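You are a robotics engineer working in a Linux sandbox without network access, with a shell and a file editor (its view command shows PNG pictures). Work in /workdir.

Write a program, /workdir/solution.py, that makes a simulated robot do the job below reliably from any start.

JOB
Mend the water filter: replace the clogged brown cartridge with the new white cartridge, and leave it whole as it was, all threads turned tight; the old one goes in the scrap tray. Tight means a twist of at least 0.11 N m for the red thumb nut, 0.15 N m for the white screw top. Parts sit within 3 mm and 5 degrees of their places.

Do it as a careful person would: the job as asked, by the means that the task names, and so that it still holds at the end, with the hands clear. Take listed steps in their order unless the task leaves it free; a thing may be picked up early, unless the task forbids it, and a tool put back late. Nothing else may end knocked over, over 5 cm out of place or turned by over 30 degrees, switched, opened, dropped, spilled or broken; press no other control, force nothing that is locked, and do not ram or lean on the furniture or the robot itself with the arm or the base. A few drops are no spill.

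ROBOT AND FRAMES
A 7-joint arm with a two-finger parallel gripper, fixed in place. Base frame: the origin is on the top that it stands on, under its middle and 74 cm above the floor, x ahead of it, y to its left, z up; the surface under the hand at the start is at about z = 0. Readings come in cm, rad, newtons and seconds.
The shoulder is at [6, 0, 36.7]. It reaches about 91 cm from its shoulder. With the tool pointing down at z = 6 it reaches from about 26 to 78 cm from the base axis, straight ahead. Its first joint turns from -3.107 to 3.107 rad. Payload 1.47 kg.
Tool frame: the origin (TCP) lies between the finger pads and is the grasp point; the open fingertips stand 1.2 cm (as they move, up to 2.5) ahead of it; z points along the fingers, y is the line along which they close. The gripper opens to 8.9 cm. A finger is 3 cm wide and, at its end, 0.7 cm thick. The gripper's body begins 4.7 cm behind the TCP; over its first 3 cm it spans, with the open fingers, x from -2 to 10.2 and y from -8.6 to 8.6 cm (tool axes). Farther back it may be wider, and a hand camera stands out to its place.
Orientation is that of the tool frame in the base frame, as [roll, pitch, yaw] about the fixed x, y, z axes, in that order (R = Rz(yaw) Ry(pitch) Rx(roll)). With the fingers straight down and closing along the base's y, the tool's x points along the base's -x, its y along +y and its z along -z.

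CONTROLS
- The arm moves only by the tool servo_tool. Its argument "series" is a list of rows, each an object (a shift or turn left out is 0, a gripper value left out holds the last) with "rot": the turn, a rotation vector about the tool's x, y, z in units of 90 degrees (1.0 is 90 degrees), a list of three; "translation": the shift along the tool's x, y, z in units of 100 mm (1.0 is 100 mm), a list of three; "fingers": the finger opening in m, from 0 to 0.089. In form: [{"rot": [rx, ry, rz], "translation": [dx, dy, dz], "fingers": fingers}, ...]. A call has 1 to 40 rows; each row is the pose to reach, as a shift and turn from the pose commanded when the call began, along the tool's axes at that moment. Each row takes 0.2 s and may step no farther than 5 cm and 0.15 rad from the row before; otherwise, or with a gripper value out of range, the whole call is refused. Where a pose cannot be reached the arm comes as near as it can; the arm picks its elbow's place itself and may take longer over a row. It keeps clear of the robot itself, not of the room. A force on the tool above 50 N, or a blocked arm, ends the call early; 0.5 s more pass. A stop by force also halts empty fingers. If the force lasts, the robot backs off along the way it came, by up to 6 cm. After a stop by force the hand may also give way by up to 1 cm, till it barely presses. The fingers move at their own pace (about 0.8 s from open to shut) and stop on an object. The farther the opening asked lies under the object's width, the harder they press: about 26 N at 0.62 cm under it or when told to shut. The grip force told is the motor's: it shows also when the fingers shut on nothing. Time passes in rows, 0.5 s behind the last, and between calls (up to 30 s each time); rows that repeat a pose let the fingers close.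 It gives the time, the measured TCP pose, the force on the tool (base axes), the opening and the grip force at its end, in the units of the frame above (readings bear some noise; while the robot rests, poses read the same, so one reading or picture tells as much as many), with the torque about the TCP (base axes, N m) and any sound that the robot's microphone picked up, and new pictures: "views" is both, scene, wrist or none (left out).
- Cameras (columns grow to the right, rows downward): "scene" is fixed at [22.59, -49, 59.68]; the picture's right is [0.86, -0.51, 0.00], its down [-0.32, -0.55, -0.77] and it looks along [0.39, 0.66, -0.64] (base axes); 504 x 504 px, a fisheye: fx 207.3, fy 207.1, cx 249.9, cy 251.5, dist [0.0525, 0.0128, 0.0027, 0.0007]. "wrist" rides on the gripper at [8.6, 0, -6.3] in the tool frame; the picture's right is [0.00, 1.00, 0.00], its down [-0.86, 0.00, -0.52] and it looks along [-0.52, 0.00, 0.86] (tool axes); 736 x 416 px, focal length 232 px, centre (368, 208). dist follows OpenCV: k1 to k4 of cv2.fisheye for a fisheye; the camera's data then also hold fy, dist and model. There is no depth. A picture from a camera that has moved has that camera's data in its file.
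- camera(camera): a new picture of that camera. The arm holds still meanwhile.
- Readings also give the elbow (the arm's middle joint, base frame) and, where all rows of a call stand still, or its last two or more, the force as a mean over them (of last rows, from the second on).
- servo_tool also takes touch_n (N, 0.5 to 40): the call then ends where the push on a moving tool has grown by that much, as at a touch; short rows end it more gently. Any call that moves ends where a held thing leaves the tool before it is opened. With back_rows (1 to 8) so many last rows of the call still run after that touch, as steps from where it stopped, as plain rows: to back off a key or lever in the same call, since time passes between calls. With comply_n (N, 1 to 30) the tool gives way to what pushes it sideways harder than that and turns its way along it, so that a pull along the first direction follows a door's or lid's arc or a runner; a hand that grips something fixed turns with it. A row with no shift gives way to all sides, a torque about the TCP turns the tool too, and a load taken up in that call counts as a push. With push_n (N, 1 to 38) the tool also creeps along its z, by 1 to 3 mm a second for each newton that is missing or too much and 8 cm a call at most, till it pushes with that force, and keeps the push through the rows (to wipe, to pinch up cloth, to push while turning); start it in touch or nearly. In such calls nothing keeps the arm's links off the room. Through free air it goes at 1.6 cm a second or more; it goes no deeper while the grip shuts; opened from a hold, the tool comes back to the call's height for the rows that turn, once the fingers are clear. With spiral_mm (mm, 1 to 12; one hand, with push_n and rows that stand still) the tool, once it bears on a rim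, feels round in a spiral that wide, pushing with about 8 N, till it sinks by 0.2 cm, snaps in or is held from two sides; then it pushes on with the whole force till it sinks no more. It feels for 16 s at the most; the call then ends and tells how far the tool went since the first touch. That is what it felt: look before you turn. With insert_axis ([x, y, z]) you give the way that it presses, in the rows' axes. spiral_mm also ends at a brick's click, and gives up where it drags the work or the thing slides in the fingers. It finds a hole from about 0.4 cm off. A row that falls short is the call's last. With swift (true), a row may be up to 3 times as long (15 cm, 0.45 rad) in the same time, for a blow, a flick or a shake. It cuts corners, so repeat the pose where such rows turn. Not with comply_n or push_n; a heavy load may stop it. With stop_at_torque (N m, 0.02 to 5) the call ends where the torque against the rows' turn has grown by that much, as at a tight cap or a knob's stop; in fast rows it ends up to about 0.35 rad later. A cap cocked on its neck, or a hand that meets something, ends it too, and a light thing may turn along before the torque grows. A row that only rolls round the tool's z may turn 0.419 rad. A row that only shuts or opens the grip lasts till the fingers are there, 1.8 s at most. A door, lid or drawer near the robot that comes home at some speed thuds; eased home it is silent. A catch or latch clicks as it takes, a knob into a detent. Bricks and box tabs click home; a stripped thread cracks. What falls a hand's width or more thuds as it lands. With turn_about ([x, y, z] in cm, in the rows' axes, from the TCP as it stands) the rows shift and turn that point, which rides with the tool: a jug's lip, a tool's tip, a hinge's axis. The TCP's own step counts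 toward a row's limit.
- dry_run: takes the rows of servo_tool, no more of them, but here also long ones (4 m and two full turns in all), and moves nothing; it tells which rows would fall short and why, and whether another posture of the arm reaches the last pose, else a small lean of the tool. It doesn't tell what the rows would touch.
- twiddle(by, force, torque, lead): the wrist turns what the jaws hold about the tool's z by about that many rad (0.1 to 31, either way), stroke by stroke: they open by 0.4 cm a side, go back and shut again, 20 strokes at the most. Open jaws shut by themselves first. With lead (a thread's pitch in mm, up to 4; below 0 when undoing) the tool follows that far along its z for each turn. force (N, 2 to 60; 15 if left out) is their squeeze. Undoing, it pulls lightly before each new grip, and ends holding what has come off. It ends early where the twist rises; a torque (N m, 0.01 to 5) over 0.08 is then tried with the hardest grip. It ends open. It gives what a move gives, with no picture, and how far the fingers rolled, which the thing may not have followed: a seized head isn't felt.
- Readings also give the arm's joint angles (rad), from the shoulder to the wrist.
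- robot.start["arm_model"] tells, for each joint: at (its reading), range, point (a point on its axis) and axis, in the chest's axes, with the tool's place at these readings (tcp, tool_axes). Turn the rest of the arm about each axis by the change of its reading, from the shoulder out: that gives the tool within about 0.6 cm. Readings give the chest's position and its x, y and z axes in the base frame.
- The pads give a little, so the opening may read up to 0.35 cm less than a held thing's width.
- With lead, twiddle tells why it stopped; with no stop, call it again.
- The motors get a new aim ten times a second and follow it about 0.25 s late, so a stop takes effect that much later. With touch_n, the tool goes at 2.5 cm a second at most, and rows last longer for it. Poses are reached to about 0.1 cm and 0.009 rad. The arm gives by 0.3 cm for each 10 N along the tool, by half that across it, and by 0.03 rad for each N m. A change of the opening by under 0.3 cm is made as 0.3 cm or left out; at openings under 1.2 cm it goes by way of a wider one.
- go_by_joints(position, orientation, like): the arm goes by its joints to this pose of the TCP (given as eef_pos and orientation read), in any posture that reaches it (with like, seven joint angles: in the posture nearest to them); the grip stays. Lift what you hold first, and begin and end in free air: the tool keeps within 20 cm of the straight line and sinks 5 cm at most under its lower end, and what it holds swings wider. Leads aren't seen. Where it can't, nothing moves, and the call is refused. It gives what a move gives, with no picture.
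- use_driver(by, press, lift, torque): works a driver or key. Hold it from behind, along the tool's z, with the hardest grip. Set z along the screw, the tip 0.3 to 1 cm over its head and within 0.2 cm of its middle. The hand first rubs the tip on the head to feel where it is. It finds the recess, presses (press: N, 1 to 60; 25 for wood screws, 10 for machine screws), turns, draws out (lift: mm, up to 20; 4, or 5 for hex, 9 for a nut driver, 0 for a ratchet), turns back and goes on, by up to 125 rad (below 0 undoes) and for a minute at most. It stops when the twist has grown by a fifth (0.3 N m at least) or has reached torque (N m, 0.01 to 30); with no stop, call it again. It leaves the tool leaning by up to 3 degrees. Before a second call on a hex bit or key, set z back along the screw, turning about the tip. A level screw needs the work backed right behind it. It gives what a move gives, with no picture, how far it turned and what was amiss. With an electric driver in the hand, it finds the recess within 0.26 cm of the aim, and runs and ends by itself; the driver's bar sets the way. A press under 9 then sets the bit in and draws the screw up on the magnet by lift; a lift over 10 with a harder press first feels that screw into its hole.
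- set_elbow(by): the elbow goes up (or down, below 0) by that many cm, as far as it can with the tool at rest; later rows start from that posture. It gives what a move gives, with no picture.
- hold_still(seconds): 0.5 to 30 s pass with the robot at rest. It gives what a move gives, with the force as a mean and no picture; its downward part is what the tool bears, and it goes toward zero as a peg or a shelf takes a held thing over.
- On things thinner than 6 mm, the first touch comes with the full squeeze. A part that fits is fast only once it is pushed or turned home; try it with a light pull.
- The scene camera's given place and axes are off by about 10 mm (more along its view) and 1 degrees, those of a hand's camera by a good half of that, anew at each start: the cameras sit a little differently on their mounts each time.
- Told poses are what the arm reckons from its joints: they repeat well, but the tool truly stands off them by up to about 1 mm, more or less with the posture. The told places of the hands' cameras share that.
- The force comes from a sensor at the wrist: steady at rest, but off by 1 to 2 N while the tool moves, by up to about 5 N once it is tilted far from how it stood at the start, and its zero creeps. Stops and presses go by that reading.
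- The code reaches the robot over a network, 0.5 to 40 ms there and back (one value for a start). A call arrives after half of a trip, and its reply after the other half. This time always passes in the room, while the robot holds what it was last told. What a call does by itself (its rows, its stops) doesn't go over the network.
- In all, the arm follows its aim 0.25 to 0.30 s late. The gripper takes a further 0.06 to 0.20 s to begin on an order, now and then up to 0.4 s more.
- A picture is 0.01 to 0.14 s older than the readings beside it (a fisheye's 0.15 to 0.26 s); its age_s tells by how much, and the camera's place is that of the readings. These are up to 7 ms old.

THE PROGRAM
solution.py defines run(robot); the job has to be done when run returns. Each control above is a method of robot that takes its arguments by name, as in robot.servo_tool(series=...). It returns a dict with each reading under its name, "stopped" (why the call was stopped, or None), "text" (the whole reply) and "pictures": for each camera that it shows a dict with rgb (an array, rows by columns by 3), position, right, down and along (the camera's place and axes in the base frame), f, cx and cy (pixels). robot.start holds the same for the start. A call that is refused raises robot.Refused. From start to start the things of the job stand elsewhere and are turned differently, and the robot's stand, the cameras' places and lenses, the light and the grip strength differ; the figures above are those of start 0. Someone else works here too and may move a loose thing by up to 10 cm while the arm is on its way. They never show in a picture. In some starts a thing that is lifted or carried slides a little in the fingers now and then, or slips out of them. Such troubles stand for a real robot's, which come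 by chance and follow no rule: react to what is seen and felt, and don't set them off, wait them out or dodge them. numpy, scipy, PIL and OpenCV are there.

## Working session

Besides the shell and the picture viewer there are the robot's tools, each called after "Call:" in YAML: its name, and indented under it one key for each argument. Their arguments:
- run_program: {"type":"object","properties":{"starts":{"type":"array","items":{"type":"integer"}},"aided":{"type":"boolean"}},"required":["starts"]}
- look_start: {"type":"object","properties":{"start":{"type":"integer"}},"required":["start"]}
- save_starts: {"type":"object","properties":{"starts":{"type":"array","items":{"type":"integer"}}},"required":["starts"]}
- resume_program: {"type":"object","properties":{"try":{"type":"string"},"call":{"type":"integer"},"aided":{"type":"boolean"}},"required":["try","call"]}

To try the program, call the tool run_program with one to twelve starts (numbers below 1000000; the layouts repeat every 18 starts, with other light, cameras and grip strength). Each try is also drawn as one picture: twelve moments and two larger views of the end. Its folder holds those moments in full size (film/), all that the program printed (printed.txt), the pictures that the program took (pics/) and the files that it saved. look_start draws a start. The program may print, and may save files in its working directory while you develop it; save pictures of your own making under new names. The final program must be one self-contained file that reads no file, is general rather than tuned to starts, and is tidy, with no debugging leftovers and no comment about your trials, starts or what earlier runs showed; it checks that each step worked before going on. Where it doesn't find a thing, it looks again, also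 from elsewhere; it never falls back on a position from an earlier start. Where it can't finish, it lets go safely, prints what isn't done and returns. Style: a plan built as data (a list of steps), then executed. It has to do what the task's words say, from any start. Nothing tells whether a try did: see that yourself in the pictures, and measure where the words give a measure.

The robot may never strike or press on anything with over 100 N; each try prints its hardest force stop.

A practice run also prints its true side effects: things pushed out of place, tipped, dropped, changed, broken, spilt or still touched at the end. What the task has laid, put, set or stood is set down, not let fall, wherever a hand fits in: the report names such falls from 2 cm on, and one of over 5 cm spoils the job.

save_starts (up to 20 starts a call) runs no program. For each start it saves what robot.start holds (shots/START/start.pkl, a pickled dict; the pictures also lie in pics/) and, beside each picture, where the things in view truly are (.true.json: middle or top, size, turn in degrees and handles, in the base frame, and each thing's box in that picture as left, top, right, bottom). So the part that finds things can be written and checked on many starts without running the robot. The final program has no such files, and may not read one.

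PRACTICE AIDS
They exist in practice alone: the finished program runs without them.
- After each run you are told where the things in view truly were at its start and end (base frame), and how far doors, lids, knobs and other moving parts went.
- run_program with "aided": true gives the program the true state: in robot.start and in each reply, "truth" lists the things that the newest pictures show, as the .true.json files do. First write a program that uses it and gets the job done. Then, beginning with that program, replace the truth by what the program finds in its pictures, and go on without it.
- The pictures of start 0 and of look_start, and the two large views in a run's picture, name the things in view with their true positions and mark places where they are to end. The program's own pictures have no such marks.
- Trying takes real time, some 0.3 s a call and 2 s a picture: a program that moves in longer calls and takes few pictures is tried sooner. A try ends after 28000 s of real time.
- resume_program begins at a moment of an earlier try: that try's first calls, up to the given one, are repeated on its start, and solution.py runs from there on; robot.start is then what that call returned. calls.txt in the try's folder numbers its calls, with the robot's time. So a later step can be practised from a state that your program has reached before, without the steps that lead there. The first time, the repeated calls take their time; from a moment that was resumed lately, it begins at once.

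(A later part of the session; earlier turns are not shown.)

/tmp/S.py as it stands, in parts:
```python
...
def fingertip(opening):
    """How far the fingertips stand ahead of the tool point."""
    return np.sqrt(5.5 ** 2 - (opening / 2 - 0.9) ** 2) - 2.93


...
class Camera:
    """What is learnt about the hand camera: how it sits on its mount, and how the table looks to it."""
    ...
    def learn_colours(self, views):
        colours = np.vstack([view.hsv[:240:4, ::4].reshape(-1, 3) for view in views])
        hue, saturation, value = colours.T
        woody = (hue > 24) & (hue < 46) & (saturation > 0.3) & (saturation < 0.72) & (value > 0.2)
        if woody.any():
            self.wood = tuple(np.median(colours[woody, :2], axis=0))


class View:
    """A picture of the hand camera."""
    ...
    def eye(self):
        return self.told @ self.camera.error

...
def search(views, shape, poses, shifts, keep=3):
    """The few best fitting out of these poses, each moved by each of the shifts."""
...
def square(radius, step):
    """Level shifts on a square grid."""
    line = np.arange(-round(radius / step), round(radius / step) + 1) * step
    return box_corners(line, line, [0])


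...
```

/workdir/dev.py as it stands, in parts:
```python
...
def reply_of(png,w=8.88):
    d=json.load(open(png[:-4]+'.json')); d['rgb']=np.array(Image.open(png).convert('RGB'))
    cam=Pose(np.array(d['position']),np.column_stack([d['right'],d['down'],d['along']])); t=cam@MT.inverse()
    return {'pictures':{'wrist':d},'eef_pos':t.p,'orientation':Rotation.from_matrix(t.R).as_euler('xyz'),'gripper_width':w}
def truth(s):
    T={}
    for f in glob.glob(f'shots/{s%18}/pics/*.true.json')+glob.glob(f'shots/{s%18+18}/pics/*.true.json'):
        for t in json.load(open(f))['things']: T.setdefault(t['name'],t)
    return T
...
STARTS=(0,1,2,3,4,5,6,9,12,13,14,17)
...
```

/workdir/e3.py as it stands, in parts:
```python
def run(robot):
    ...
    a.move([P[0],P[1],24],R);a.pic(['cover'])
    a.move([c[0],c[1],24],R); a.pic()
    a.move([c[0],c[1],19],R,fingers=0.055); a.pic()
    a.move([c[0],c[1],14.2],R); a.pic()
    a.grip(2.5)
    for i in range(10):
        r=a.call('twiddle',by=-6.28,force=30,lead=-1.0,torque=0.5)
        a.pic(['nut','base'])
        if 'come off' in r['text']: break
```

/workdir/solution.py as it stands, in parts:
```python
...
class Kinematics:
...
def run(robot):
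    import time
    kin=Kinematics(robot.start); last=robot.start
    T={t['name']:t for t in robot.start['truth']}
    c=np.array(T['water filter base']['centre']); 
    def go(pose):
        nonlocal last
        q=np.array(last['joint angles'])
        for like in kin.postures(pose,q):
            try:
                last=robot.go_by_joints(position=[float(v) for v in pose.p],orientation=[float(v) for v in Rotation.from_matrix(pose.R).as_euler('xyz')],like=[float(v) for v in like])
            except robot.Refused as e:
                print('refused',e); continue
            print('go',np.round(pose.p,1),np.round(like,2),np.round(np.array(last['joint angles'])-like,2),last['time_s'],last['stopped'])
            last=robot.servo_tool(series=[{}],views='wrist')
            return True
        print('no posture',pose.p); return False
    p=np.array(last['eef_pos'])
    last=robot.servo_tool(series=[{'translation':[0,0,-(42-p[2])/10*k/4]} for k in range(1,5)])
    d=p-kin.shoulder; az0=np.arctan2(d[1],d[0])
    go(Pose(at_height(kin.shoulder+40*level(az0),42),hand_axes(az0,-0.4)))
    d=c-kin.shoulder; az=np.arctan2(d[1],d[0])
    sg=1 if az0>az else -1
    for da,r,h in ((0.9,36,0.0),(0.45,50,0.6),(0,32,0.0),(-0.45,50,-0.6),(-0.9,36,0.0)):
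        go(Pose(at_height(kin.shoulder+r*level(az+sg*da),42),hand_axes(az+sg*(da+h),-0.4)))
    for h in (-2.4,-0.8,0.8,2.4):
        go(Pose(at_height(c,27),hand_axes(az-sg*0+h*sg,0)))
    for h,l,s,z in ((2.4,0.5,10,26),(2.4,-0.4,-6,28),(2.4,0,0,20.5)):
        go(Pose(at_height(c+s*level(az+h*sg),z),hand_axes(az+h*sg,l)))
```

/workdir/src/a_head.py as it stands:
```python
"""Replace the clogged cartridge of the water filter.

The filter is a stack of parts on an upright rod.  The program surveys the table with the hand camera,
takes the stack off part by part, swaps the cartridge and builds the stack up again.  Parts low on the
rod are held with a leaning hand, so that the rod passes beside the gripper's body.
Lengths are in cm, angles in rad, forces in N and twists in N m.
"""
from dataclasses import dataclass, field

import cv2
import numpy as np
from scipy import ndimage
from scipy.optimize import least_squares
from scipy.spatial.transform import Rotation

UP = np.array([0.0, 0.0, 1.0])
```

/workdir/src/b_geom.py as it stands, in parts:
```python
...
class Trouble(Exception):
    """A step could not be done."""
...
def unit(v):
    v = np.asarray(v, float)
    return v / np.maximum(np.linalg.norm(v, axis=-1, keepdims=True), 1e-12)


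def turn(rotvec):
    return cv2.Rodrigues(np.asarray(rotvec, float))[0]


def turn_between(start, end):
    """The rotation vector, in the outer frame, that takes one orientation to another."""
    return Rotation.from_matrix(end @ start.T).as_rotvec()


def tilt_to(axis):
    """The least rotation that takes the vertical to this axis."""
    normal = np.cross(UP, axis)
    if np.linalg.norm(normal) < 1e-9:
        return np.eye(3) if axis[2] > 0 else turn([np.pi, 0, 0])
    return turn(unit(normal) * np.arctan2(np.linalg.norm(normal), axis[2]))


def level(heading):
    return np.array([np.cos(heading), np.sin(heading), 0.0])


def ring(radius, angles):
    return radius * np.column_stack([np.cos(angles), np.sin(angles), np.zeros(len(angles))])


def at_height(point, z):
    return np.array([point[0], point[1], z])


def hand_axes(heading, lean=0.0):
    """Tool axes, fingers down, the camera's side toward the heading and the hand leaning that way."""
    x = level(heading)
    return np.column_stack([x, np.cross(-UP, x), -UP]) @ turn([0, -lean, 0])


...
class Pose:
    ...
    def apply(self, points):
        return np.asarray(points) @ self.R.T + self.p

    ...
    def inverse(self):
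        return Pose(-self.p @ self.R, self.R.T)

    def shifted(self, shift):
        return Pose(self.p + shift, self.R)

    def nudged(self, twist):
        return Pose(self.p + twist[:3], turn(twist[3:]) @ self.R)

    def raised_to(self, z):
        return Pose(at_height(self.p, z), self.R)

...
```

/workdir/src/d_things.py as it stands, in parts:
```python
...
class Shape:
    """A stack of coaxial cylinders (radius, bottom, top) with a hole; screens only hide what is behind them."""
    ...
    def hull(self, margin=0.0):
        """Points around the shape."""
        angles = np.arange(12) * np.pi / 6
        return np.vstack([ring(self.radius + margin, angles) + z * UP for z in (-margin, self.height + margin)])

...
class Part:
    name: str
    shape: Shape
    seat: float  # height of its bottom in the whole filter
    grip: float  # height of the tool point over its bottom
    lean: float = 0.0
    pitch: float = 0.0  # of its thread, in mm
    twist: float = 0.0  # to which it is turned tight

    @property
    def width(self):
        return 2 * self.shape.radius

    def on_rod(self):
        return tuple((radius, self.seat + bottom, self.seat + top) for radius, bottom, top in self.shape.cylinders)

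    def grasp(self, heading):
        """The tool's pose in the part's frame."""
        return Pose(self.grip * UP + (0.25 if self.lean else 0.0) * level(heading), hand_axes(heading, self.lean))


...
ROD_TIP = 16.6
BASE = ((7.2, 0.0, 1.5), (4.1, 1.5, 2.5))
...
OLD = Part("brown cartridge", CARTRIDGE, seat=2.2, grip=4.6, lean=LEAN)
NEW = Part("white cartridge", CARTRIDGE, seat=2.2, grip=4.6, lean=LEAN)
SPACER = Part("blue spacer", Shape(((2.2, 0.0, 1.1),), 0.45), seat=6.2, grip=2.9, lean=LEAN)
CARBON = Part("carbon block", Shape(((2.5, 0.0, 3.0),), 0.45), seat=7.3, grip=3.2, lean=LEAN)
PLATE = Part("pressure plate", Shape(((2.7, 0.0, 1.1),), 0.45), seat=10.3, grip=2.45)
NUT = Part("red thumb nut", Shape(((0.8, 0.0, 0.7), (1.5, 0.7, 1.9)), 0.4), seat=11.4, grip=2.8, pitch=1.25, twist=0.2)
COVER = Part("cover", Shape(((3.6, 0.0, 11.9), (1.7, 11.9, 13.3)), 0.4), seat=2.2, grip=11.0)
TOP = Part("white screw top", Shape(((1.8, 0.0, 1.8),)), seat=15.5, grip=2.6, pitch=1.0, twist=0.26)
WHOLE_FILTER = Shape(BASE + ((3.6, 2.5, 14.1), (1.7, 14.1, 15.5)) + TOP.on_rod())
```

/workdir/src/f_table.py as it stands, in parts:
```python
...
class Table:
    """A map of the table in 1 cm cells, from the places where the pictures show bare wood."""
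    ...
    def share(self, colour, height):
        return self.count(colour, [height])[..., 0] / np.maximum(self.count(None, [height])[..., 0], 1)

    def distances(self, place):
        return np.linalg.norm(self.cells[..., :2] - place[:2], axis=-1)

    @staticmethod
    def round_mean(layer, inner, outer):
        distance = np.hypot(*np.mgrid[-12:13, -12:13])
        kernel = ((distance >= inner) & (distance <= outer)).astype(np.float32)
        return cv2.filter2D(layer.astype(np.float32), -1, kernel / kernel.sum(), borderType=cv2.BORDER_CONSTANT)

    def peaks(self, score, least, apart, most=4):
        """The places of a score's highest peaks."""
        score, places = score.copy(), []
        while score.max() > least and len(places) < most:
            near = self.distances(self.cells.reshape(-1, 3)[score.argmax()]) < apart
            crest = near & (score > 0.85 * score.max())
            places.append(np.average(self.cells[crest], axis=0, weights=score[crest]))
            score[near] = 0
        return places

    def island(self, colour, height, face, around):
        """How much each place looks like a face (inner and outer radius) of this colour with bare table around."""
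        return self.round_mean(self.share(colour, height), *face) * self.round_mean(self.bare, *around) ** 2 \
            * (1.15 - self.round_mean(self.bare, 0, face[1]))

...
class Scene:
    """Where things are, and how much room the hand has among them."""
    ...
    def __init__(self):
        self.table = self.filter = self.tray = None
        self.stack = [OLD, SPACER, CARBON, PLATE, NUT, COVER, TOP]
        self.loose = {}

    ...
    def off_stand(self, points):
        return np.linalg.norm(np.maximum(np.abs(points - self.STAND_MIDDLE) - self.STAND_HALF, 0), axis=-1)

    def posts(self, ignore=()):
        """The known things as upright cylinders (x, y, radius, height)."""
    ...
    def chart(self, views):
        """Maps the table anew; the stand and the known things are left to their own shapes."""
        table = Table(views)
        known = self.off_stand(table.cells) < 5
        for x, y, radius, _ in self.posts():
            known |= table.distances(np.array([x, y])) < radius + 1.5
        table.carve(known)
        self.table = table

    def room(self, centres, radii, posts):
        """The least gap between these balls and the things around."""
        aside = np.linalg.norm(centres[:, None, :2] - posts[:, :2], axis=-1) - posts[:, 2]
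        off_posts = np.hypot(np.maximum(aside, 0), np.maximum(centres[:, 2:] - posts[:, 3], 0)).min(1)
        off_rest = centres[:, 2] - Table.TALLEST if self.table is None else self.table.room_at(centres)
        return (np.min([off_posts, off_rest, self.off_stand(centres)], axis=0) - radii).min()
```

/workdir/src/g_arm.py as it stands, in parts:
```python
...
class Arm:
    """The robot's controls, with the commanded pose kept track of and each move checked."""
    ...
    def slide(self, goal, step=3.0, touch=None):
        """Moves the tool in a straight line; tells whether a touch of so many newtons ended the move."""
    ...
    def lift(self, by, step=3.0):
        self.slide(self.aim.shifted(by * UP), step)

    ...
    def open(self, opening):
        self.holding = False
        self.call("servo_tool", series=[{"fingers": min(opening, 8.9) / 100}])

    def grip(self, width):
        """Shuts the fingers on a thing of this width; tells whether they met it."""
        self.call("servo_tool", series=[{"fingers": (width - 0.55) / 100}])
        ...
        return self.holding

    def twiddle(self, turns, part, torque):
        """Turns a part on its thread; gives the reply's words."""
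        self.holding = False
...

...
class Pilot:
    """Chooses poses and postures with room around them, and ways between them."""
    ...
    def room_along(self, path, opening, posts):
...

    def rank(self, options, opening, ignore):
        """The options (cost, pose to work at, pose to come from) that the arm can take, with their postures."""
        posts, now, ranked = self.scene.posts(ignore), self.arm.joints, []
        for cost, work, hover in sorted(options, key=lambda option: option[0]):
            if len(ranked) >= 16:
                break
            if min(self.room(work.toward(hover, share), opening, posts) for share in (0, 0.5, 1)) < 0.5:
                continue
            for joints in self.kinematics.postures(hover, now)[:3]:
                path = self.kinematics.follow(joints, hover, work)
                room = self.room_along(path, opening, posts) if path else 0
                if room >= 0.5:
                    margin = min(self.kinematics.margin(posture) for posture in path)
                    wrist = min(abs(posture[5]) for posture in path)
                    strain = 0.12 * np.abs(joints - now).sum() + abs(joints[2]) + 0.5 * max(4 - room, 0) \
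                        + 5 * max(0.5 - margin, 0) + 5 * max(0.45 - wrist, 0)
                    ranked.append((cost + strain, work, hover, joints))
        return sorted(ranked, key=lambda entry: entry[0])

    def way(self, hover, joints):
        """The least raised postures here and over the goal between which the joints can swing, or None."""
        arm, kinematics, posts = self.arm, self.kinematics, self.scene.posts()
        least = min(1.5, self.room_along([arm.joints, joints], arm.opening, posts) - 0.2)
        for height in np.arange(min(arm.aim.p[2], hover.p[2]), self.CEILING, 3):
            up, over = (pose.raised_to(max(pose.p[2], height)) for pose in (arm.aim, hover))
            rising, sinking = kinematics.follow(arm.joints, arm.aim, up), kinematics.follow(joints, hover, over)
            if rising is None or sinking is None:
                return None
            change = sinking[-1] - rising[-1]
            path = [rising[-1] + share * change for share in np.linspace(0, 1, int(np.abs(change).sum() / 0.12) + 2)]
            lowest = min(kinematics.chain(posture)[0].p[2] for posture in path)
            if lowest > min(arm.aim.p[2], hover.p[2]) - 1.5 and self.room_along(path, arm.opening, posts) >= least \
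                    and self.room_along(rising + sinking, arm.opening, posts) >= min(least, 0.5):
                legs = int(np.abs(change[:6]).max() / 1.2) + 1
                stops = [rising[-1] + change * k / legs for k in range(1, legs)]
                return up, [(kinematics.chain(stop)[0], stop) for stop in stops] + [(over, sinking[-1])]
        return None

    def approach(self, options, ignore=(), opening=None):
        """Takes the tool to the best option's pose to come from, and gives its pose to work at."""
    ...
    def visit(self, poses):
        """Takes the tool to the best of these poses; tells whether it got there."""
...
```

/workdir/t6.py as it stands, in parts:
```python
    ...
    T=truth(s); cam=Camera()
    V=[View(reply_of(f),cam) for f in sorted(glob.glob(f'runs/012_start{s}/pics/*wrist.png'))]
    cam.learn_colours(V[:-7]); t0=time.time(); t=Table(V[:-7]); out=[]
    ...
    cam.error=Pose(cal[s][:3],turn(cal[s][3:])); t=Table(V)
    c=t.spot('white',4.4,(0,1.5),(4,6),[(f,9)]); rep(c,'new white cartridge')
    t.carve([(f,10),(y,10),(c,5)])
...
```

```bash
cd /workdir && python3 - <<'E'
s=open('src/g_arm.py').read()
s=s.replace('''        posts, now, ranked = self.scene.posts(ignore), self.arm.joints, []
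        for cost, work, hover in sorted(options, key=lambda option: option[0]):
            if len(ranked) >= 16:
                break
''','''        posts, now, ranked = self.scene.posts(ignore), self.arm.joints, []
        for cost, work, hover in sorted(options, key=lambda option: option[0]):
            if ranked and cost > min(entry[0] for entry in ranked) - 0.4:
                break
''')
s=s.replace('''        least = min(1.5, self.room_along([arm.joints, joints], arm.opening, posts) - 0.2)
''','''        least = np.clip(self.room_along([arm.joints, joints], arm.opening, posts) - 0.2, 0.5, 1.5)
''').replace('''self.room_along(rising + sinking, arm.opening, posts) >= min(least, 0.5):''','''self.room_along(sinking, arm.opening, posts) >= 0.3:''')
open('src/g_arm.py','w').write(s)
s=open('src/f_table.py').read()
s=s.replace("self.stack = [OLD, SPACER, CARBON, PLATE, NUT, COVER, TOP]","self.stack = {part: part.seat for part in (OLD, SPACER, CARBON, PLATE, NUT, COVER, TOP)}")
open('src/f_table.py','w').write(s)
s=open('src/d_things.py').read()
s=s.replace('''    pitch: float = 0.0  # of its thread, in mm
''','''    pitch: float = 0.0  # of its thread, in mm
    travel: float = 0.0  # how far its thread draws it down
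''').replace("pitch=1.25, twist","pitch=1.25, travel=0.9, twist").replace("pitch=1.0, twist","pitch=1.0, travel=0.4, twist")
s=s.replace('''    def on_rod(self):
        return tuple((radius, self.seat + bottom, self.seat + top) for radius, bottom, top in self.shape.cylinders)
''','''    def on_rod(self, height):
        return tuple((radius, height + bottom, height + top) for radius, bottom, top in self.shape.cylinders)
''').replace("TOP.on_rod()","TOP.on_rod(TOP.seat)")
open('src/d_things.py','w').write(s)
s=open('src/b_geom.py').read()
s=s.replace('''def ring(''','''def bearing(vector):
    return np.arctan2(vector[1], vector[0])


def apart(one, other):
    """The level distance between two places."""
    return np.linalg.norm(np.asarray(one)[..., :2] - other[:2], axis=-1)


def ring(''',1)
s+='''

def upright(place, heading=0.0):
    return Pose(np.array(place, float), turn(heading * UP))
'''
open('src/b_geom.py','w').write(s)
E
sed -i 's/^UP = np.array.*/&\nHEADINGS = np.arange(20) * np.pi \/ 10/' src/a_head.py
cat > src/h_eyes.py <<'E'


# ---------------------------------------------------------------- finding things

ALONG_TABLE = 0.5 * np.eye(6)[:2]
ANY_WAY = np.diag([0.5, 0.5, 0.5, 0.15, 0.15, 0.15])


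def stances(part, place):
    """The ways that a part may rest at a place: standing, propped on an edge, or on its side."""
    radius, half = part.shape.radius, part.shape.height / 2
    ways = [(0.0, 0.0, half + floor) for floor in (0.0, 0.8)]
    ways += [(0.27, heading, half + 0.55) for heading in np.arange(6) * np.pi / 3]
    if half > 0.8:
        ways += [(np.pi / 2, heading, radius) for heading in np.arange(12) * np.pi / 6]
    if part in (NUT, TOP):
        ways.append((np.pi, 0.0, half))
    turns = [(turn(tilt * level(heading)), z) for tilt, heading, z in ways]
    return [Pose(at_height(place, z) - half * R[:, 2], R) for R, z in turns]


class Eyes:
    """Looks at things with the hand camera and keeps the scene up to date."""

    SURVEY_HEIGHT = 42.0

    def __init__(self, arm, scene, pilot):
        self.arm, self.scene, self.pilot = arm, scene, pilot
        self.camera = Camera()
        self.shoulder = pilot.kinematics.shoulder

    def look(self):
        view = self.arm.look(self.camera)
        if len(self.pilot.load):
            view.in_the_way.append(view.tool.apply(self.pilot.load))
        return view

    def views_from(self, *choices):
        """A picture from one pose out of each choice that the arm can reach."""
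        return [self.look() for poses in choices if self.pilot.visit(poses)]

    def from_above(self, place, height, heading):
        """Poses from which the camera looks straight down on a place."""
        return [Pose(at_height(place - 5 * level(heading + turned), height), hand_axes(heading + turned, -0.4))
                for turned in (0.0, 0.5, -0.5)]

    def survey_views(self, spots):
        """Pictures from high up, at these (azimuth, distance, heading) about the shoulder."""
        return self.views_from(*(self.from_above(self.shoulder + distance * level(azimuth), self.SURVEY_HEIGHT,
                                                 azimuth + heading) for azimuth, distance, heading in spots))

    def survey(self):
        """Finds the filter, calibrates the camera on it, maps the table and finds the tray and the new cartridge."""
        scene = self.scene
        self.arm.slide(self.arm.aim.raised_to(self.SURVEY_HEIGHT))
        scene.table = scene.filter = scene.tray = None
        views, azimuth = [], bearing(self.arm.pose.p - self.shoulder)
        for offsets in ((0.5, 0.0, -0.5), (-1.0, 1.0), (1.6, -1.6), (-2.2, 2.2)):
            views += self.survey_views([(azimuth + offset, 47, 0.6) for offset in offsets])
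            self.camera.learn_colours(views)
            scene.filter = self.spot_filter(views)
            if scene.filter is not None:
                break
        else:
            raise Trouble("the filter was not found")
        azimuth = bearing(scene.filter - self.shoulder)
        views += self.survey_views([(azimuth - 0.55, 48, 1.0), (azimuth, 62, 2.2), (azimuth + 0.55, 48, 3.4)])
        scene.chart(views)
        views += self.calibrate()
        table = Table(views)
        trays = table.peaks(table.island("orange", 1.5, (0, 6), (9.5, 11.5)), 0.2, 9)
        if not trays:
            raise Trouble("the scrap tray was not found")
        scene.tray = trays[0]
        scene.chart(views)
        score = table.island("white", 4.4, (0, 1.5), (4, 6)) * (apart(table.cells, scene.filter) > 8.5)
        if not any(self.examine(NEW, place) for place in table.peaks(score, 0.03, 6)):
            raise Trouble("the white cartridge was not found")
        scene.chart(views)

    @staticmethod
    def spot_filter(views):
        table = Table(views)
        for place in table.peaks(table.island("white", 1.5, (4.5, 6.5), (8.5, 10.5)), 0.1, 9):
            for view in sorted(views, key=lambda view: apart(view.eye.p, place))[:2]:
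                guess = search([view], WHOLE_FILTER, [upright(place)], square(3, 0.25))[0]
                pose, support = fit_pose([view], WHOLE_FILTER, guess, np.eye(6)[:3])
                if support > 0.6:
                    return at_height(pose.p, 0)
        return None

    def calibrate(self):
        """Finds how the camera sits on its mount from pictures of the filter, taken all round."""
        place = self.scene.filter
        azimuth = bearing(place - self.shoulder)
        spots = [(0, 27, 0.0, [heading]) for heading in (-0.8, -2.4, 2.4, 0.8)] \
            + [(0, 21.5, 0.0, (0.8, 2.4)), (-6, 28, -0.4, (0.8, 2.4)), (10, 27, 0.5, (1.6, 2.4, -1.6, -2.4, 0.4))]
        views = self.views_from(*([Pose(at_height(place + back * level(azimuth + heading), height),
                                        hand_axes(azimuth + heading, lean)) for heading in headings]
                                  for back, height, lean, headings in spots))
        if len(views) < 5:
            raise Trouble("the filter could not be looked at from all sides")
        for shape, reaches in ((Shape(BASE), (16, 10, 6)), (WHOLE_FILTER, (8, 5, 3, 2, 1.5))):
            def seen_as(values, view):
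                error = self.camera.error.nudged(values[2:] * [0.5, 0.5, 0.5, 0.01, 0.01, 0.01])
                return (view.told @ error).inverse() @ upright(place + at_height(values, 0))

            values, support = fit_outline(views, shape, seen_as, 8, reaches)
            self.camera.error = self.camera.error.nudged(values[2:] * [0.5, 0.5, 0.5, 0.01, 0.01, 0.01])
            place = place + at_height(values, 0)
        if support < 0.65:
            self.camera.error = upright(np.zeros(3))
            raise Trouble("the pictures of the filter do not agree")
        self.scene.filter = place
        return views

    def sight_filter(self, view, within=1.2):
        """Finds the filter's base in a picture, near where it was; tells whether it is there."""
        stacked = sum((part.on_rod(height) for part, height in self.scene.stack.items()), ())
        base = Shape(BASE, screens=tuple((radius + 0.15, bottom, top) for radius, bottom, top in stacked))
        tiles = [upright(self.scene.filter + shift) for shift in square(max(within - 2, 0), 4)]
        pose, support = max((fit_pose([view], base, guess, ALONG_TABLE)
                             for guess in search([view], base, tiles, square(min(within, 2), 0.15))),
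                            key=lambda fit: fit[1])
        if support > 0.6:
            self.scene.filter = pose.p
        return support > 0.6

    def hunt_filter(self):
        for height, heading in ((32, 1.6), (38, 3.1), (42, -1.6)):
            place = self.scene.filter
            for view in self.views_from(self.from_above(place, height, bearing(place - self.shoulder) + heading)):
                if self.sight_filter(view, within=14):
                    return
        raise Trouble("the filter was not found again")

    def height_on_rod(self, view, part, lowest, highest):
        """How high a part sits on the rod, or None if it isn't seen there."""
        shape = Shape(part.shape.cylinders[1:] if part in (COVER, NUT) else part.shape.cylinders)
        poses = [upright(at_height(self.scene.filter, z)) for z in np.arange(lowest, highest + 0.1, 0.2)]
        fits = [fit_pose([view], shape, guess, np.diag([0.05, 0.05, 0.3, 0, 0, 0])[:3], (3, 2))
                for guess in search([view], shape, poses, square(0.1, 0.1))]
        pose, support = max(fits, key=lambda fit: fit[1])
        return pose.p[2] if support > 0.6 else None

    def close_views(self, part, place, count):
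        """Pictures of a part on the table from close by, each from another side."""
        views, height = [], max(part.shape.height, part.width) + 8
        for _ in range(count):
            sides = [h for h in HEADINGS if all(level(h) @ view.tool.R[:, 0] < 0.1 for view in views)]
            options = [Pose(at_height(place, height + up), hand_axes(h)) for h in sides for up in (0, 7)]
            if self.pilot.approach([(0.3 * (pose.p[2] - height), pose, pose) for pose in options]) is not None:
                views.append(self.look())
        return views

    def examine(self, part, place):
        """Looks closely for a part that may rest in any way at a place; tells whether it is there."""
        views = self.close_views(part, place, 2)
        if not views:
            return False
        pose, support = max((fit_pose(views, part.shape, guess, ANY_WAY, (6, 4, 2.5, 2))
                             for guess in search(views, part.shape, stances(part, place), square(2.6, 0.2), 5)),
                            key=lambda fit: fit[1])
        if support > 0.62:
            self.scene.loose[part] = pose
        return support > 0.62

    def sight(self, part):
        """Checks that a part still rests as it did, and finds its place exactly."""
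        views = self.close_views(part, self.scene.middle(part), 1)
        if not views:
            return False
        guess = search(views, part.shape, [self.scene.loose[part]], square(2, 0.1))[0]
        pose, support = fit_pose(views, part.shape, guess, ALONG_TABLE)
        if support > 0.62:
            self.scene.loose[part] = pose
        return support > 0.62

    def hunt(self, part, hint):
        """Searches the table for a part, farther and farther around the hint."""
        self.scene.loose.pop(part, None)
        azimuth, views = bearing(hint - self.shoulder), []
        for height, radius in ((30, 18), (42, 60)):
            views += self.views_from(*(self.from_above(hint + 7 * level(azimuth + side), height, azimuth + side)
                                       for side in (0.8, 2.9, -1.3)))
            table = Table(views)
            middle = min(part.shape.height, part.width) / 2
            foreign = (1 - table.share("wood", middle)) * (table.count(None, [middle])[..., 0] > 1.5)
            score = table.round_mean(foreign, 0, 1.5) ** 2 * table.round_mean(table.bare, part.width, part.width + 2)
            score *= apart(table.cells, hint) < radius
            for x, y, size, _ in self.scene.posts():
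                score[apart(table.cells, np.array([x, y])) < size] = 0
            if any(self.examine(part, place) for place in table.peaks(score, 0.1, 6)):
                return
        raise Trouble(f"the {part.name} was not found")

    def sight_tray(self, view):
        """Finds the tray in a picture; tells whether it is there."""
        table = Table([view])
        score = table.round_mean(table.share("orange", 1.8), 0, 7.5) * (apart(table.cells, self.scene.tray) < 14)
        places = table.peaks(score, 0.6, 9, 1)
        if places:
            self.scene.tray = places[0]
        return bool(places)

    def find_hold(self, view, part, hold):
        """The pose of the held part in the tool's frame, or None where the picture doesn't show it well."""
        hidden, view.in_the_way = view.in_the_way, []
        x, y, z = view.tool.R.T
        pivot = view.tool.apply(fingertip(part.width) * UP - 1.0 * UP)
        pose = view.tool @ hold
        poses = [Pose(pivot + R @ (pose.p - pivot), R @ pose.R) for R in (turn(a * y) for a in np.arange(-5, 6) * 0.06)]
        freedoms = np.array([np.r_[0.3 * x, 0, 0, 0], np.r_[0.3 * z, 0, 0, 0], np.r_[0.05 * y, 0, 0, 0],
                             np.r_[0, 0, 0, 0.03 * y]])
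        guesses = [pose] + search([view], part.shape, poses, square(1.2, 0.1)[:, :2] @ [x, z])
        fits = [fit_pose([view], part.shape, guess, freedoms, (5, 3, 2)) for guess in guesses]
        view.in_the_way = hidden
        pose, support = max(fits, key=lambda fit: fit[1])
        if support < fits[0][1] + 0.06:
            pose, support = fits[0]
        return view.tool.inverse() @ pose if support > 0.6 else None
E
cat > src/i_job.py <<'E'


# ---------------------------------------------------------------- the job

class Job:
    """The steps of the job.  A held part is moved by the place of its bottom's middle."""

    OVER_ROD = ROD_TIP + 2.0

    def __init__(self, robot):
        self.arm, self.scene = Arm(robot), Scene()
        self.pilot = Pilot(self.arm, self.scene)
        self.eyes = Eyes(self.arm, self.scene, self.pilot)
        self.hold = None  # the pose, in the tool's frame, of the part that is held or about to be
        self.last_seen = {}

    # ---- handling

    @property
    def bottom(self):
        return (self.arm.pose @ self.hold).p

    def move(self, place, step=3.0, touch=None):
        """Brings the part upright to a place; tells whether a touch ended the move."""
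        R = self.arm.aim.R
        R = tilt_to(R @ self.hold.R[:, 2]).T @ R
        return self.arm.slide(Pose(place - R @ self.hold.p, R), step, touch)

    def options(self, place, hover, cost=0.0, headings=HEADINGS):
        """The tool's poses that have the part upright at a place and at the hover height over it."""
        grasp = self.hold.inverse()
        return [(cost, upright(place, h) @ grasp, upright(at_height(place, hover), h) @ grasp) for h in headings]

    def bear(self, part, hold):
        self.hold = hold
        self.pilot.load = hold.apply(part.shape.hull(0.1)) if self.arm.holding else np.zeros((0, 3))

    def open_for(self, part):
        self.arm.open(part.width + 2.2)
        self.bear(part, self.hold or part.grasp(0).inverse())

    def look_at_hold(self, part):
        """A picture, from which the held part's pose in the fingers is corrected."""
        view = self.eyes.look()
        if self.arm.holding:
            self.bear(part, self.eyes.find_hold(view, part, self.hold) or self.hold)
            view.in_the_way = [view.tool.apply(self.pilot.load)]
        return view

    def well_held(self, part):
        error = part.grasp(0) @ self.hold
        return apart(error.p, UP) < 0.6 and abs(error.p[2]) < 0.5 and error.R[2, 2] > np.cos(0.08)

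    def lower(self, place, expected):
        """Lowers the part at a place until it touches; gives the height of its bottom, or None without a touch."""
        if self.bottom[2] < expected + 0.9 or not self.move(at_height(place, expected + 0.7), 0.5, touch=4):
            if not self.move(at_height(place, expected - 0.6), 0.15, touch=3):
                return None
        return self.bottom[2]

    def come_over_rod(self, part, height):
        """Takes the hand over the rod, such that it can go down till the part is at this height."""
        for _ in range(3):
            options = self.options(at_height(self.scene.filter, height), self.OVER_ROD)
            if self.pilot.approach(options, ignore=["rod"]) is None:
                raise Trouble("the hand has no room at the filter")
            view = self.look_at_hold(part)
            if self.eyes.sight_filter(view):
                self.move(at_height(self.scene.filter, self.OVER_ROD))
                return view
            self.eyes.hunt_filter()
        raise Trouble("the filter is not where it was seen")

    def centre_on_rod(self, part):
        """Centres the open hand on a threaded part."""
        self.eyes.sight_filter(self.eyes.look())
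        self.move(at_height(self.scene.filter, np.clip(self.bottom[2], part.seat, part.seat + part.travel)))

    def take_off(self, part):
        """Takes the uppermost part off the rod."""
        height = self.scene.stack[part]
        self.hold = None
        self.open_for(part)
        self.come_over_rod(part, height)
        if self.move(at_height(self.scene.filter, height), 0.6, touch=5):
            raise Trouble(f"the hand met something on its way to the {part.name}")
        if part.pitch:
            self.unscrew(part)
        elif not self.arm.grip(part.width):
            raise Trouble(f"the {part.name} was not gripped")
        self.bear(part, self.hold)
        del self.scene.stack[part]
        if self.arm.slide(self.arm.aim.shifted((self.OVER_ROD - self.bottom[2]) * UP), 0.6, touch=8):
            self.open_for(part)
            raise Trouble(f"the {part.name} sticks on the rod")

    def unscrew(self, part):
        for _ in range(8):
            if "come off" in self.arm.twiddle(-2, part, torque=0.5):
                self.arm.holding = True
                return
            self.centre_on_rod(part)
        raise Trouble(f"the {part.name} does not come off its thread")

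    def grasps(self, part):
        """Options for gripping a loose part: as it is held on the rod or, failing that, at another lean."""
        pose, options = self.scene.loose[part], []
        for lean, cost in ((part.lean, 0.0), (0.0, 4.0), (0.4, 4.5)):
            for heading in HEADINGS:
                work = pose @ replace(part, lean=lean).grasp(heading)
                across = work.R[:, 1]
                options.append((cost + 4 * abs(across[2]), work, work.shifted(7 * unit(UP - across[2] * across))))
        return options

    def pick(self, part):
        """Picks a loose part up."""
        scene, arm = self.scene, self.arm
        self.open_for(part)
        if part not in scene.loose or not self.eyes.sight(part):
            self.eyes.hunt(part, scene.middle(part) if part in scene.loose else self.last_seen[part])
        work = self.pilot.approach(self.grasps(part), ignore=[part])
        if work is None:
            raise Trouble(f"the hand has no room at the {part.name}")
        hover = arm.aim
        if arm.slide(work, 0.6, touch=5) or not arm.grip(part.width):
            self.open_for(part)
            arm.slide(hover)
            raise Trouble(f"the {part.name} was not gripped")
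        hold = arm.pose.inverse() @ scene.loose.pop(part)
        self.bear(part, Pose(hold.p * [1, 0, 1], self.spun(hold.R)))
        arm.slide(hover, 1.5)

    @staticmethod
    def spun(R):
        """A held part's axes, with its axis put square to the closing direction and its y along that."""
        axis = unit(R[:, 2] * [1, 0, 1])
        return np.column_stack([np.cross([0, -1, 0], axis), [0, -1, 0], axis])

    def fetch(self, part):
        if not self.arm.holding:
            self.take_off(part) if part in self.scene.stack else self.pick(part)

    def set_down(self, part, place):
        """Sets the held part down at a place and lifts the hand off it."""
        height = self.lower(place, place[2])
        if height is None or abs(height - place[2]) > 0.5:
            self.move(at_height(place, place[2] + 6))
            return False
        self.scene.loose[part] = upright(at_height(self.bottom, place[2]))
        self.open_for(part)
        self.arm.lift(7)
        return True

    def parking(self, part):
        """Options for setting a part down on bare table, out of the way of the work."""
        scene, table = self.scene, self.scene.table
        tall = 7 if part is COVER else 0
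        reach, way = apart(table.cells, self.eyes.shoulder), apart(table.cells, scene.filter)
        free = (ndimage.distance_transform_edt(table.bare) > 6 + tall / 2) & (table.room[..., 6] > 10) \
            & (scene.off_stand(table.cells) > 10) & (reach > 30) & (reach < 68) & (way > 17 + tall) \
            & (apart(table.cells, scene.tray) > 14 + tall)
        for other in scene.loose:
            free &= apart(table.cells, scene.middle(other)) > (14 if other in (COVER, NEW) else 9) + tall
        for place in scene.uneven:
            free &= apart(table.cells, place) > 10
        free[1::2] = free[:, 1::2] = False
        cost = 0.08 * np.abs(way - 17 - 2 * tall) + 0.03 * np.abs(reach - 46)
        return [option for place, price in zip(table.cells[free], cost[free])
                for option in self.options(place, 6, price, HEADINGS[::2])]

    def park(self, part):
        """Stands the held part on the table."""
        for _ in range(3):
            if self.pilot.approach(self.parking(part)) is None:
                break
            place = at_height(self.bottom, 0)
            self.look_at_hold(part)
            self.move(at_height(place, 6))
            if self.set_down(part, place):
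                return
            self.scene.uneven.append(place)
        raise Trouble(f"no place was found for the {part.name}")

    def thread(self, part):
        """Lowers the held part onto the rod, feeling for the way where it stops short, and lets go."""
        rest, offset = part.seat + part.travel, np.zeros(3)
        stop = self.lower(self.scene.filter, ROD_TIP if part is not COVER else rest)
        for _ in range(4):
            if stop is None:
                stop = self.lower(self.scene.filter + offset, rest)
            if stop is None:
                raise Trouble(f"the {part.name} found no seat")
            if stop < rest + 0.3:
                break
            offset, stop = self.feel_way(part, offset, stop, rest)
        else:
            raise Trouble(f"the {part.name} does not go down the rod")
        self.scene.stack[part] = rest
        self.open_for(part)

    def feel_way(self, part, offset, block, rest):
        """Tries places around till the part passes a block; gives the offset that did and the height of a new stop."""
        rings = ((0.17, 6), (0.33, 10), (0.5, 14)) if block > ROD_TIP - 0.3 else ((0.1, 6), (0.2, 8))
        for shift in np.vstack([ring(radius, np.arange(count) * 2 * np.pi / count) for radius, count in rings]):
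            place = self.scene.filter + offset + shift
            self.arm.lift(0.4)
            self.move(at_height(place, block + 0.3))
            stop = self.lower(place, block - 0.1)
            if stop is None or stop < block - 0.35:
                return offset + shift, stop
        if block < rest + 1.5:
            return offset, rest
        raise Trouble(f"the {part.name} does not go onto the rod")

    def tighten(self, part):
        """Turns a threaded part down till it is tight twice in a row."""
        self.hold, tight = part.grasp(0).inverse(), 0
        for _ in range(12):
            self.centre_on_rod(part)
            tight = tight + 1 if "rose" in self.arm.twiddle(2, part, part.twist) else 0
            if tight == 2:
                self.scene.stack[part] = part.seat
                return
        raise Trouble(f"the {part.name} does not get tight")

    def recover(self, part):
        """After a mishap: lifts the hand clear and finds out whether the part is on the rod."""
        arm, scene = self.arm, self.scene
        if part is None or arm.holding and apart(self.bottom, scene.filter) > 3:
            return
        if not arm.holding:
            self.last_seen[part] = self.bottom
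            self.open_for(part)
        arm.slide(arm.aim.raised_to(max(arm.aim.p[2], self.OVER_ROD + part.grip)))
        if not arm.holding and part not in scene.loose:
            scene.stack.pop(part, None)
            self.hold = part.grasp(0).inverse()
            height = self.eyes.height_on_rod(self.come_over_rod(part, part.seat), part, part.seat, ROD_TIP)
            if height is not None:
                scene.stack[part] = part.seat if height < part.seat + 0.4 else height

    # ---- steps

    def survey(self, _):
        self.eyes.survey()

    def set_aside(self, part):
        if part not in self.scene.loose:
            self.fetch(part)
            self.park(part)

    def discard(self, part):
        scene = self.scene
        self.fetch(part)
        for _ in range(4):
            place = at_height(scene.tray, 0.4)
            if self.pilot.approach(self.options(place, 12), ignore=["tray"]) is None:
                raise Trouble("the hand has no room at the tray")
            if not self.eyes.sight_tray(self.look_at_hold(part)):
                for view in self.eyes.views_from(self.eyes.from_above(place, 34, bearing(self.arm.aim.R[:, 0]))):
                    self.eyes.sight_tray(view)
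            elif apart(scene.tray, place) < 2.5 and self.set_down(part, at_height(scene.tray, 0.4)):
                return
        raise Trouble(f"the {part.name} could not be set in the tray")

    def fit(self, part):
        if self.scene.stack.get(part, np.inf) > part.seat + part.travel + 0.3:
            self.fetch(part)
            self.come_over_rod(part, part.seat)
            if not self.well_held(part):
                self.park(part)
                raise Trouble(f"the {part.name} sat badly in the fingers")
            self.thread(part)
        elif part.pitch:
            self.come_over_rod(part, part.seat)
            self.move(at_height(self.scene.filter, self.scene.stack[part]), 0.6, touch=5)
        if part.pitch:
            self.tighten(part)
        self.move(at_height(self.bottom, self.OVER_ROD))
        height = self.eyes.height_on_rod(self.eyes.look(), part, part.seat - 0.4, part.seat + 2.5)
        if height is not None and height > part.seat + 0.6:
            raise Trouble(f"the {part.name} is not down on its seat")

    def withdraw(self, _):
        self.arm.slide(self.arm.aim.raised_to(34))

    def let_go(self, part):
        """Sets down what is still held and lifts the hand clear."""
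        if self.arm.holding:
            try:
                self.park(part)
            except Trouble:
                if self.arm.holding:
                    self.move(at_height(self.bottom, -0.5), 0.3, touch=3)
        self.arm.open(8.9)
        self.withdraw(None)


PLAN = [
    ("survey the table", Job.survey, None),
    ("unscrew the top", Job.set_aside, TOP),
    ("take off the cover", Job.set_aside, COVER),
    ("unscrew the thumb nut", Job.set_aside, NUT),
    ("take off the pressure plate", Job.set_aside, PLATE),
    ("take off the carbon block", Job.set_aside, CARBON),
    ("take off the spacer", Job.set_aside, SPACER),
    ("put the brown cartridge in the scrap tray", Job.discard, OLD),
    ("fit the white cartridge", Job.fit, NEW),
    ("fit the spacer", Job.fit, SPACER),
    ("fit the carbon block", Job.fit, CARBON),
    ("fit the pressure plate", Job.fit, PLATE),
    ("screw the thumb nut tight", Job.fit, NUT),
    ("fit the cover", Job.fit, COVER),
    ("screw the top tight", Job.fit, TOP),
    ("lift the hand clear", Job.withdraw, None),
]
ATTEMPTS = 6


def attempt(job, title, step, part):
    """Does a step, starting it again after a mishap; tells whether it got done."""
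    for count in range(ATTEMPTS):
        try:
            if count:
                job.recover(part)
            step(job, part)
            return True
        except Trouble as trouble:
            print(f"{title}: {trouble}")
    return False


def run(robot):
    job = Job(robot)
    for index, (title, step, part) in enumerate(PLAN):
        if not attempt(job, title, step, part):
            try:
                job.let_go(part)
            except Trouble as trouble:
                print(f"letting go: {trouble}")
            print("Not done: " + "; ".join(entry[0] for entry in PLAN[index:]) + ".")
            return
    print("The filter is mended.")
E
sed -i 's/from dataclasses import dataclass, field/from dataclasses import dataclass, replace/' src/a_head.py
sed -i 's/^        self.loose = {}$/        self.loose = {}\n        self.uneven = []/' src/f_table.py
cat > devlog.py <<'E'


# ======== dev logging (not part of the solution)
import pickle as _pk, time as _tm, traceback as _tb
np.set_printoptions(precision=2, suppress=True, linewidth=250)
_LOG = open("log.txt", "w"); _REPLIES = []; _ST = {"n": 0, "truth": {}, "job": None}
_NAMES = {OLD: "clogged brown cartridge", NEW: "new white cartridge", COVER: "filter cover"}
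def _log(*a): print(*a, file=_LOG, flush=True)
def _true(part):
    t = _ST["truth"].get(_NAMES.get(part, getattr(part, "name", part)))
    return None if t is None else (np.array(t["centre"]), t["tilt"])
_call = Arm.call
def _dcall(self, control, **kw):
    try:
        return _call(self, control, **kw)
    finally:
        r = self.reply; _ST["n"] += 1
        extra = [x[:200] for x in r["text"].split("\n") if x.split(":")[0] not in ("time_s", "eef_pos", "orientation", "contact_force", "ft_torque", "gripper_width", "gripper_force", "joint angles", "elbow", "chest position", "chest axes", "truth") and not x.startswith(("mean force", "picture"))]
        if "views" in kw:
            _ST["truth"] = {t["name"]: t for t in r.get("truth", [])}
            j = _ST["job"]
            _REPLIES.append({k: v for k, v in r.items() if k != "pictures"} | {"n": _ST["n"], "holding": self.holding, "step": _ST.get("step"), "error": (j.eyes.camera.error.p, j.eyes.camera.error.R), "wood": j.eyes.camera.wood})
            _log(f"   #{_ST['n']} pic{len(_REPLIES)} t={r['time_s']}")
        else:
            _log(f"   #{_ST['n']} {control[:5]} t={r['time_s']} p={np.array(r['eef_pos'])} F={np.array(r['contact_force'])} w={r['gripper_width']} g={r['gripper_force']}", f"q={self.joints}" if control != "servo_tool" else "", "touch" if "touch_n" in kw else "", *extra)
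Arm.call = _dcall
_fp = fit_pose
def fit_pose(*a, **k):
    p, s = _fp(*a, **k); _ST.setdefault("sup", []).append(round(s, 2)); return p, s
_fo = fit_outline
def fit_outline(*a, **k):
    v, s = _fo(*a, **k); _ST["fo"] = s; return v, s
def _wrap(cls, name, tell):
    f = getattr(cls, name)
    def g(self, *a, **k):
        _ST["sup"] = []; t0 = _tm.process_time()
        out = f(self, *a, **k)
        try: _log(f" {name}", tell(self, out, *a), _ST["sup"], f"cpu{_tm.process_time() - t0:.1f}")
        except Exception as e: _log(f" {name} logfail {e!r}")
        return out
    setattr(cls, name, g)
def _err(p, part):
    t = _true(part); return "" if t is None else f"err={p - t[0]} tilt={t[1]}"
def _tilt(pose): return round(float(np.degrees(np.arccos(np.clip(pose.R[2, 2], -1, 1)))), 1)
def _loose(s, out, part, *a):
    return f"{part.name} {out} " + (f"{s.scene.middle(part)} mytilt={_tilt(s.scene.loose[part])} {_err(s.scene.middle(part), part)}" if out else f"true={_true(part)}")
_wrap(Eyes, "calibrate", lambda s, out: f"{len(out)} {s.camera.error.p} {np.degrees(turn_between(np.eye(3), s.camera.error.R))} sup={_ST['fo']:.2f} {s.scene.filter} {_err(s.scene.filter + 8.3 * UP, 'water filter base')}")
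_wrap(Eyes, "sight_filter", lambda s, out, *a: f"{out} {s.scene.filter} {_err(s.scene.filter + 8.3 * UP, 'water filter base')}")
_wrap(Eyes, "sight_tray", lambda s, out, *a: f"{out} {s.scene.tray} {_err(s.scene.tray + 1.5 * UP, 'scrap tray')}")
_wrap(Eyes, "examine", _loose); _wrap(Eyes, "sight", _loose)
_wrap(Eyes, "height_on_rod", lambda s, out, view, part, *a: f"{part.name} {out} seat={part.seat} true={_true(part)}")
def _hold(s, out, view, part, hold):
    if out is None: return f"{part.name} NONE true={_true(part)}"
    e = part.grasp(0) @ out; e0 = part.grasp(0) @ hold; m = (view.tool @ out).apply(part.shape.height / 2 * UP)
    return f"{part.name} dev={e.p} pitch={np.degrees(np.arcsin(e.R[0, 2])):.1f} was={e0.p} {np.degrees(np.arcsin(e0.R[0, 2])):.1f} mytilt={_tilt(view.tool @ out)} {_err(m, part)}"
_wrap(Eyes, "find_hold", _hold)
_wrap(Pilot, "approach", lambda s, out, *a: "NONE" if out is None else f"{out.p} head={bearing(out.R[:, 0]):.2f}")
_wrap(Job, "lower", lambda s, out, place, exp: f"{place} exp={exp:.2f} -> {out}")
_attempt = attempt
def attempt(job, title, step, part):
    _ST["job"] = job; _ST["step"] = title; _log("==", title)
    def logged(job, part):
        try: step(job, part)
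        except Trouble as t: _log("!! TROUBLE", t); raise
    if title == globals().get("STOP_AT"): raise SystemExit
    return _attempt(job, title, logged, part)
_run = run
def run(robot):
    try: _run(robot)
    except SystemExit: pass
    except Exception: _log(_tb.format_exc()); print(_tb.format_exc()[-600:])
    finally: _pk.dump(_REPLIES, open("replies.pkl", "wb"))
E
cat > build.sh <<'E'
#!/bin/sh
# build.sh [dev ["step title to stop at"]]
cat src/*.py > solution.py
if [ "$1" = dev ]; then cat devlog.py >> solution.py; [ -n "$2" ] && echo "STOP_AT = '$2'" >> solution.py; fi
python3 -c "import ast;ast.parse(open('solution.py').read())" && wc -l solution.py
E
chmod +x build.sh; ./build.sh dev "unscrew the top"
cat > t8.py <<'E'
from dev import *
import time
for s in STARTS:
    T=truth(s); cam=Camera()
    V=[View(reply_of(f),cam) for f in sorted(glob.glob(f'runs/012_start{s}/pics/*wrist.png'))]
    cam.learn_colours(V[1:4]); t0=time.time()
    f=Eyes.spot_filter(V[1:4]); c=np.array(T['water filter base']['centre'])
    table=Table(V); sc=table.island("white", 4.4, (0, 1.5), (4, 6))*(apart(table.cells,c)>8.5); pk=table.peaks(sc,0.03,6)
    tr=table.island("orange", 1.5, (0, 6), (9.5, 11.5))
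    print(s,None if f is None else (f-c)[:2],[((p-T['new white cartridge']['centre'])[:2].round(1).tolist(),round(float(sc[int(round(p[0]+60)),int(round(p[1]+95))]),2)) for p in pk],tr.max().round(2),len(table.peaks(tr,.2,9)),round(time.time()-t0,1))
E
python3 t8.py
```

```text
1396 solution.py
0 [ 0.2   -1.336] [([-0.0, 0.0], 0.98), ([17.5, -35.8], 0.34), ([47.8, -50.3], 0.27), ([33.5, -39.5], 0.25)] 0.99 1 0.3
1 [0.446 0.38 ] [([-0.1, -0.8], 0.49), ([-22.6, 20.5], 0.39), ([-36.0, 18.5], 0.24), ([-25.3, 59.4], 0.21)] 0.82 1 0.3
2 [ 0.144 -0.105] [([0.0, 0.0], 1.06), ([22.7, -37.0], 0.38), ([24.5, 1.0], 0.3), ([56.3, -62.7], 0.19)] 1.09 1 0.2
3 [0.025 0.317] [([0.1, 0.4], 0.7), ([19.1, -33.3], 0.42), ([22.1, 5.1], 0.27), ([-4.7, -8.1], 0.23)] 1.0 1 0.2
4 [-0.169 -0.652] [([-1.0, 0.2], 0.56), ([27.4, 6.4], 0.44), ([30.3, -31.5], 0.41), ([27.6, -8.6], 0.21)] 0.95 1 0.2
5 [-0.304  0.579] [([-0.9, 0.2], 0.96), ([28.4, -44.5], 0.41), ([31.1, -5.3], 0.33), ([43.1, -48.8], 0.28)] 1.04 1 0.2
6 [0.085 0.491] [([0.0, -1.6], 0.53), ([-18.4, 22.1], 0.47), ([-5.1, 5.2], 0.21), ([-31.4, 58.9], 0.23)] 1.12 1 0.3
9 [0.146 0.112] [([0.3, -0.2], 0.91), ([-25.3, 17.5], 0.34), ([-24.5, 56.9], 0.21), ([-23.7, 44.7], 0.19)] 0.97 1 0.2
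12 [0.547 0.472] [([0.5, -0.5], 0.56), ([-25.2, 29.3], 0.43), ([-29.7, 55.7], 0.19), ([-31.9, 64.6], 0.17)] 0.93 1 0.3
13 [ 0.51  -0.388] [([-0.1, -1.3], 0.59), ([1.5, 5.2], 0.4), ([-23.2, 35.5], 0.41), ([27.0, 28.4], 0.38)] 1.06 1 0.4
14 [0.675 0.14 ] [([0.2, -0.1], 1.14), ([-29.1, 13.9], 0.44), ([-43.3, 9.6], 0.3), ([-36.8, 51.1], 0.23)] 0.97 1 0.3
17 [-0.849 -0.51 ] [([0.3, -0.1], 0.91), ([-20.2, 36.4], 0.34), ([-19.6, -0.8], 0.31), ([-28.2, -7.1], 0.29)] 1.02 1 0.3
```

```bash
cd /workdir && python3 - <<'E'
s=open('src/f_table.py').read()
s=s.replace('''        return self.round_mean(self.share(colour, height), *face) * self.round_mean(self.bare, *around) ** 2 \\
            * (1.15 - self.round_mean(self.bare, 0, face[1]))
''','''        share = self.share(colour, height)
        return self.round_mean(share, *face) * (1.15 - self.round_mean(self.bare, 0, face[1])) \\
            * self.round_mean(self.bare * (1 - share), *around) ** 2
''')
s=s.replace('''    def distances(self, place):
        return np.linalg.norm(self.cells[..., :2] - place[:2], axis=-1)

''','').replace("self.distances(self.cells.reshape(-1, 3)[score.argmax()]) < apart","apart(self.cells, self.cells.reshape(-1, 3)[score.argmax()]) < spacing").replace("least, apart, most","least, spacing, most").replace("table.distances(np.array([x, y]))","apart(table.cells, (x, y))")
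open('src/f_table.py','w').write(s)
E
python3 t8.py | cut -c1-150; wc -l src/*; ./build.sh dev "unscrew the top"
```

```text
0 [ 0.194 -1.335] [([-0.0, 0.0], 0.78), ([17.5, -36.0], 0.19), ([24.5, 4.2], 0.17), ([22.5, -38.0], 0.13)] 0.91 1 0.2
1 [0.446 0.379] [([-0.1, -0.8], 0.41), ([-21.9, 20.7], 0.27), ([-25.6, 60.2], 0.17), ([-8.9, 74.4], 0.11)] 0.82 1 0.3
2 [ 0.141 -0.105] [([0.0, -0.2], 0.83), ([22.5, -37.0], 0.24), ([25.2, 1.8], 0.21), ([30.4, 5.8], 0.12)] 1.08 1 0.2
3 [0.026 0.318] [([0.2, 0.2], 0.61), ([18.8, -33.1], 0.27), ([22.1, 5.1], 0.22), ([-4.9, -8.3], 0.19)] 0.97 1 0.2
4 [-0.17  -0.654] [([-1.0, 0.2], 0.55), ([27.3, 6.9], 0.27), ([30.0, -31.3], 0.24), ([28.4, -19.4], 0.09)] 0.89 1 0.2
5 [-0.298  0.576] [([-0.9, 0.2], 0.89), ([30.6, -5.8], 0.21), ([27.6, -44.3], 0.21), ([44.6, 0.2], 0.13)] 0.97 1 0.2
6 [0.085 0.491] [([0.1, -1.4], 0.41), ([-18.4, 22.1], 0.29), ([-7.4, 5.1], 0.2), ([-31.4, 59.1], 0.18)] 1.08 1 0.3
9 [0.146 0.112] [([0.3, -0.2], 0.85), ([-24.7, 17.8], 0.28), ([-24.6, 57.4], 0.18), ([-23.4, 49.9], 0.11)] 0.95 1 0.2
12 [0.547 0.474] [([0.2, -0.4], 0.52), ([-25.0, 29.5], 0.23), ([-32.5, 66.2], 0.13), ([-1.0, 5.0], 0.13)] 0.91 1 0.2
13 [ 0.514 -0.391] [([-0.0, -1.3], 0.54), ([-23.0, 35.7], 0.23), ([5.8, 72.0], 0.22), ([0.5, 5.8], 0.17)] 1.01 1 0.4
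14 [0.674 0.144] [([0.7, 0.1], 1.09), ([-28.3, 14.1], 0.22), ([-37.1, 51.6], 0.17), ([-43.3, 9.6], 0.11)] 0.96 1 0.2
17 [-0.851 -0.511] [([0.3, -0.1], 0.62), ([-19.7, -1.1], 0.22), ([-20.5, 37.1], 0.19), ([-28.2, -7.6], 0.17)] 0.99 1 0.2
   17 src/a_head.py
   93 src/b_geom.py
   73 src/c_kin.py
   97 src/d_things.py
  176 src/e_view.py
  119 src/f_table.py
  182 src/g_arm.py
  221 src/h_eyes.py
  343 src/i_job.py
 1321 total
1394 solution.py
```

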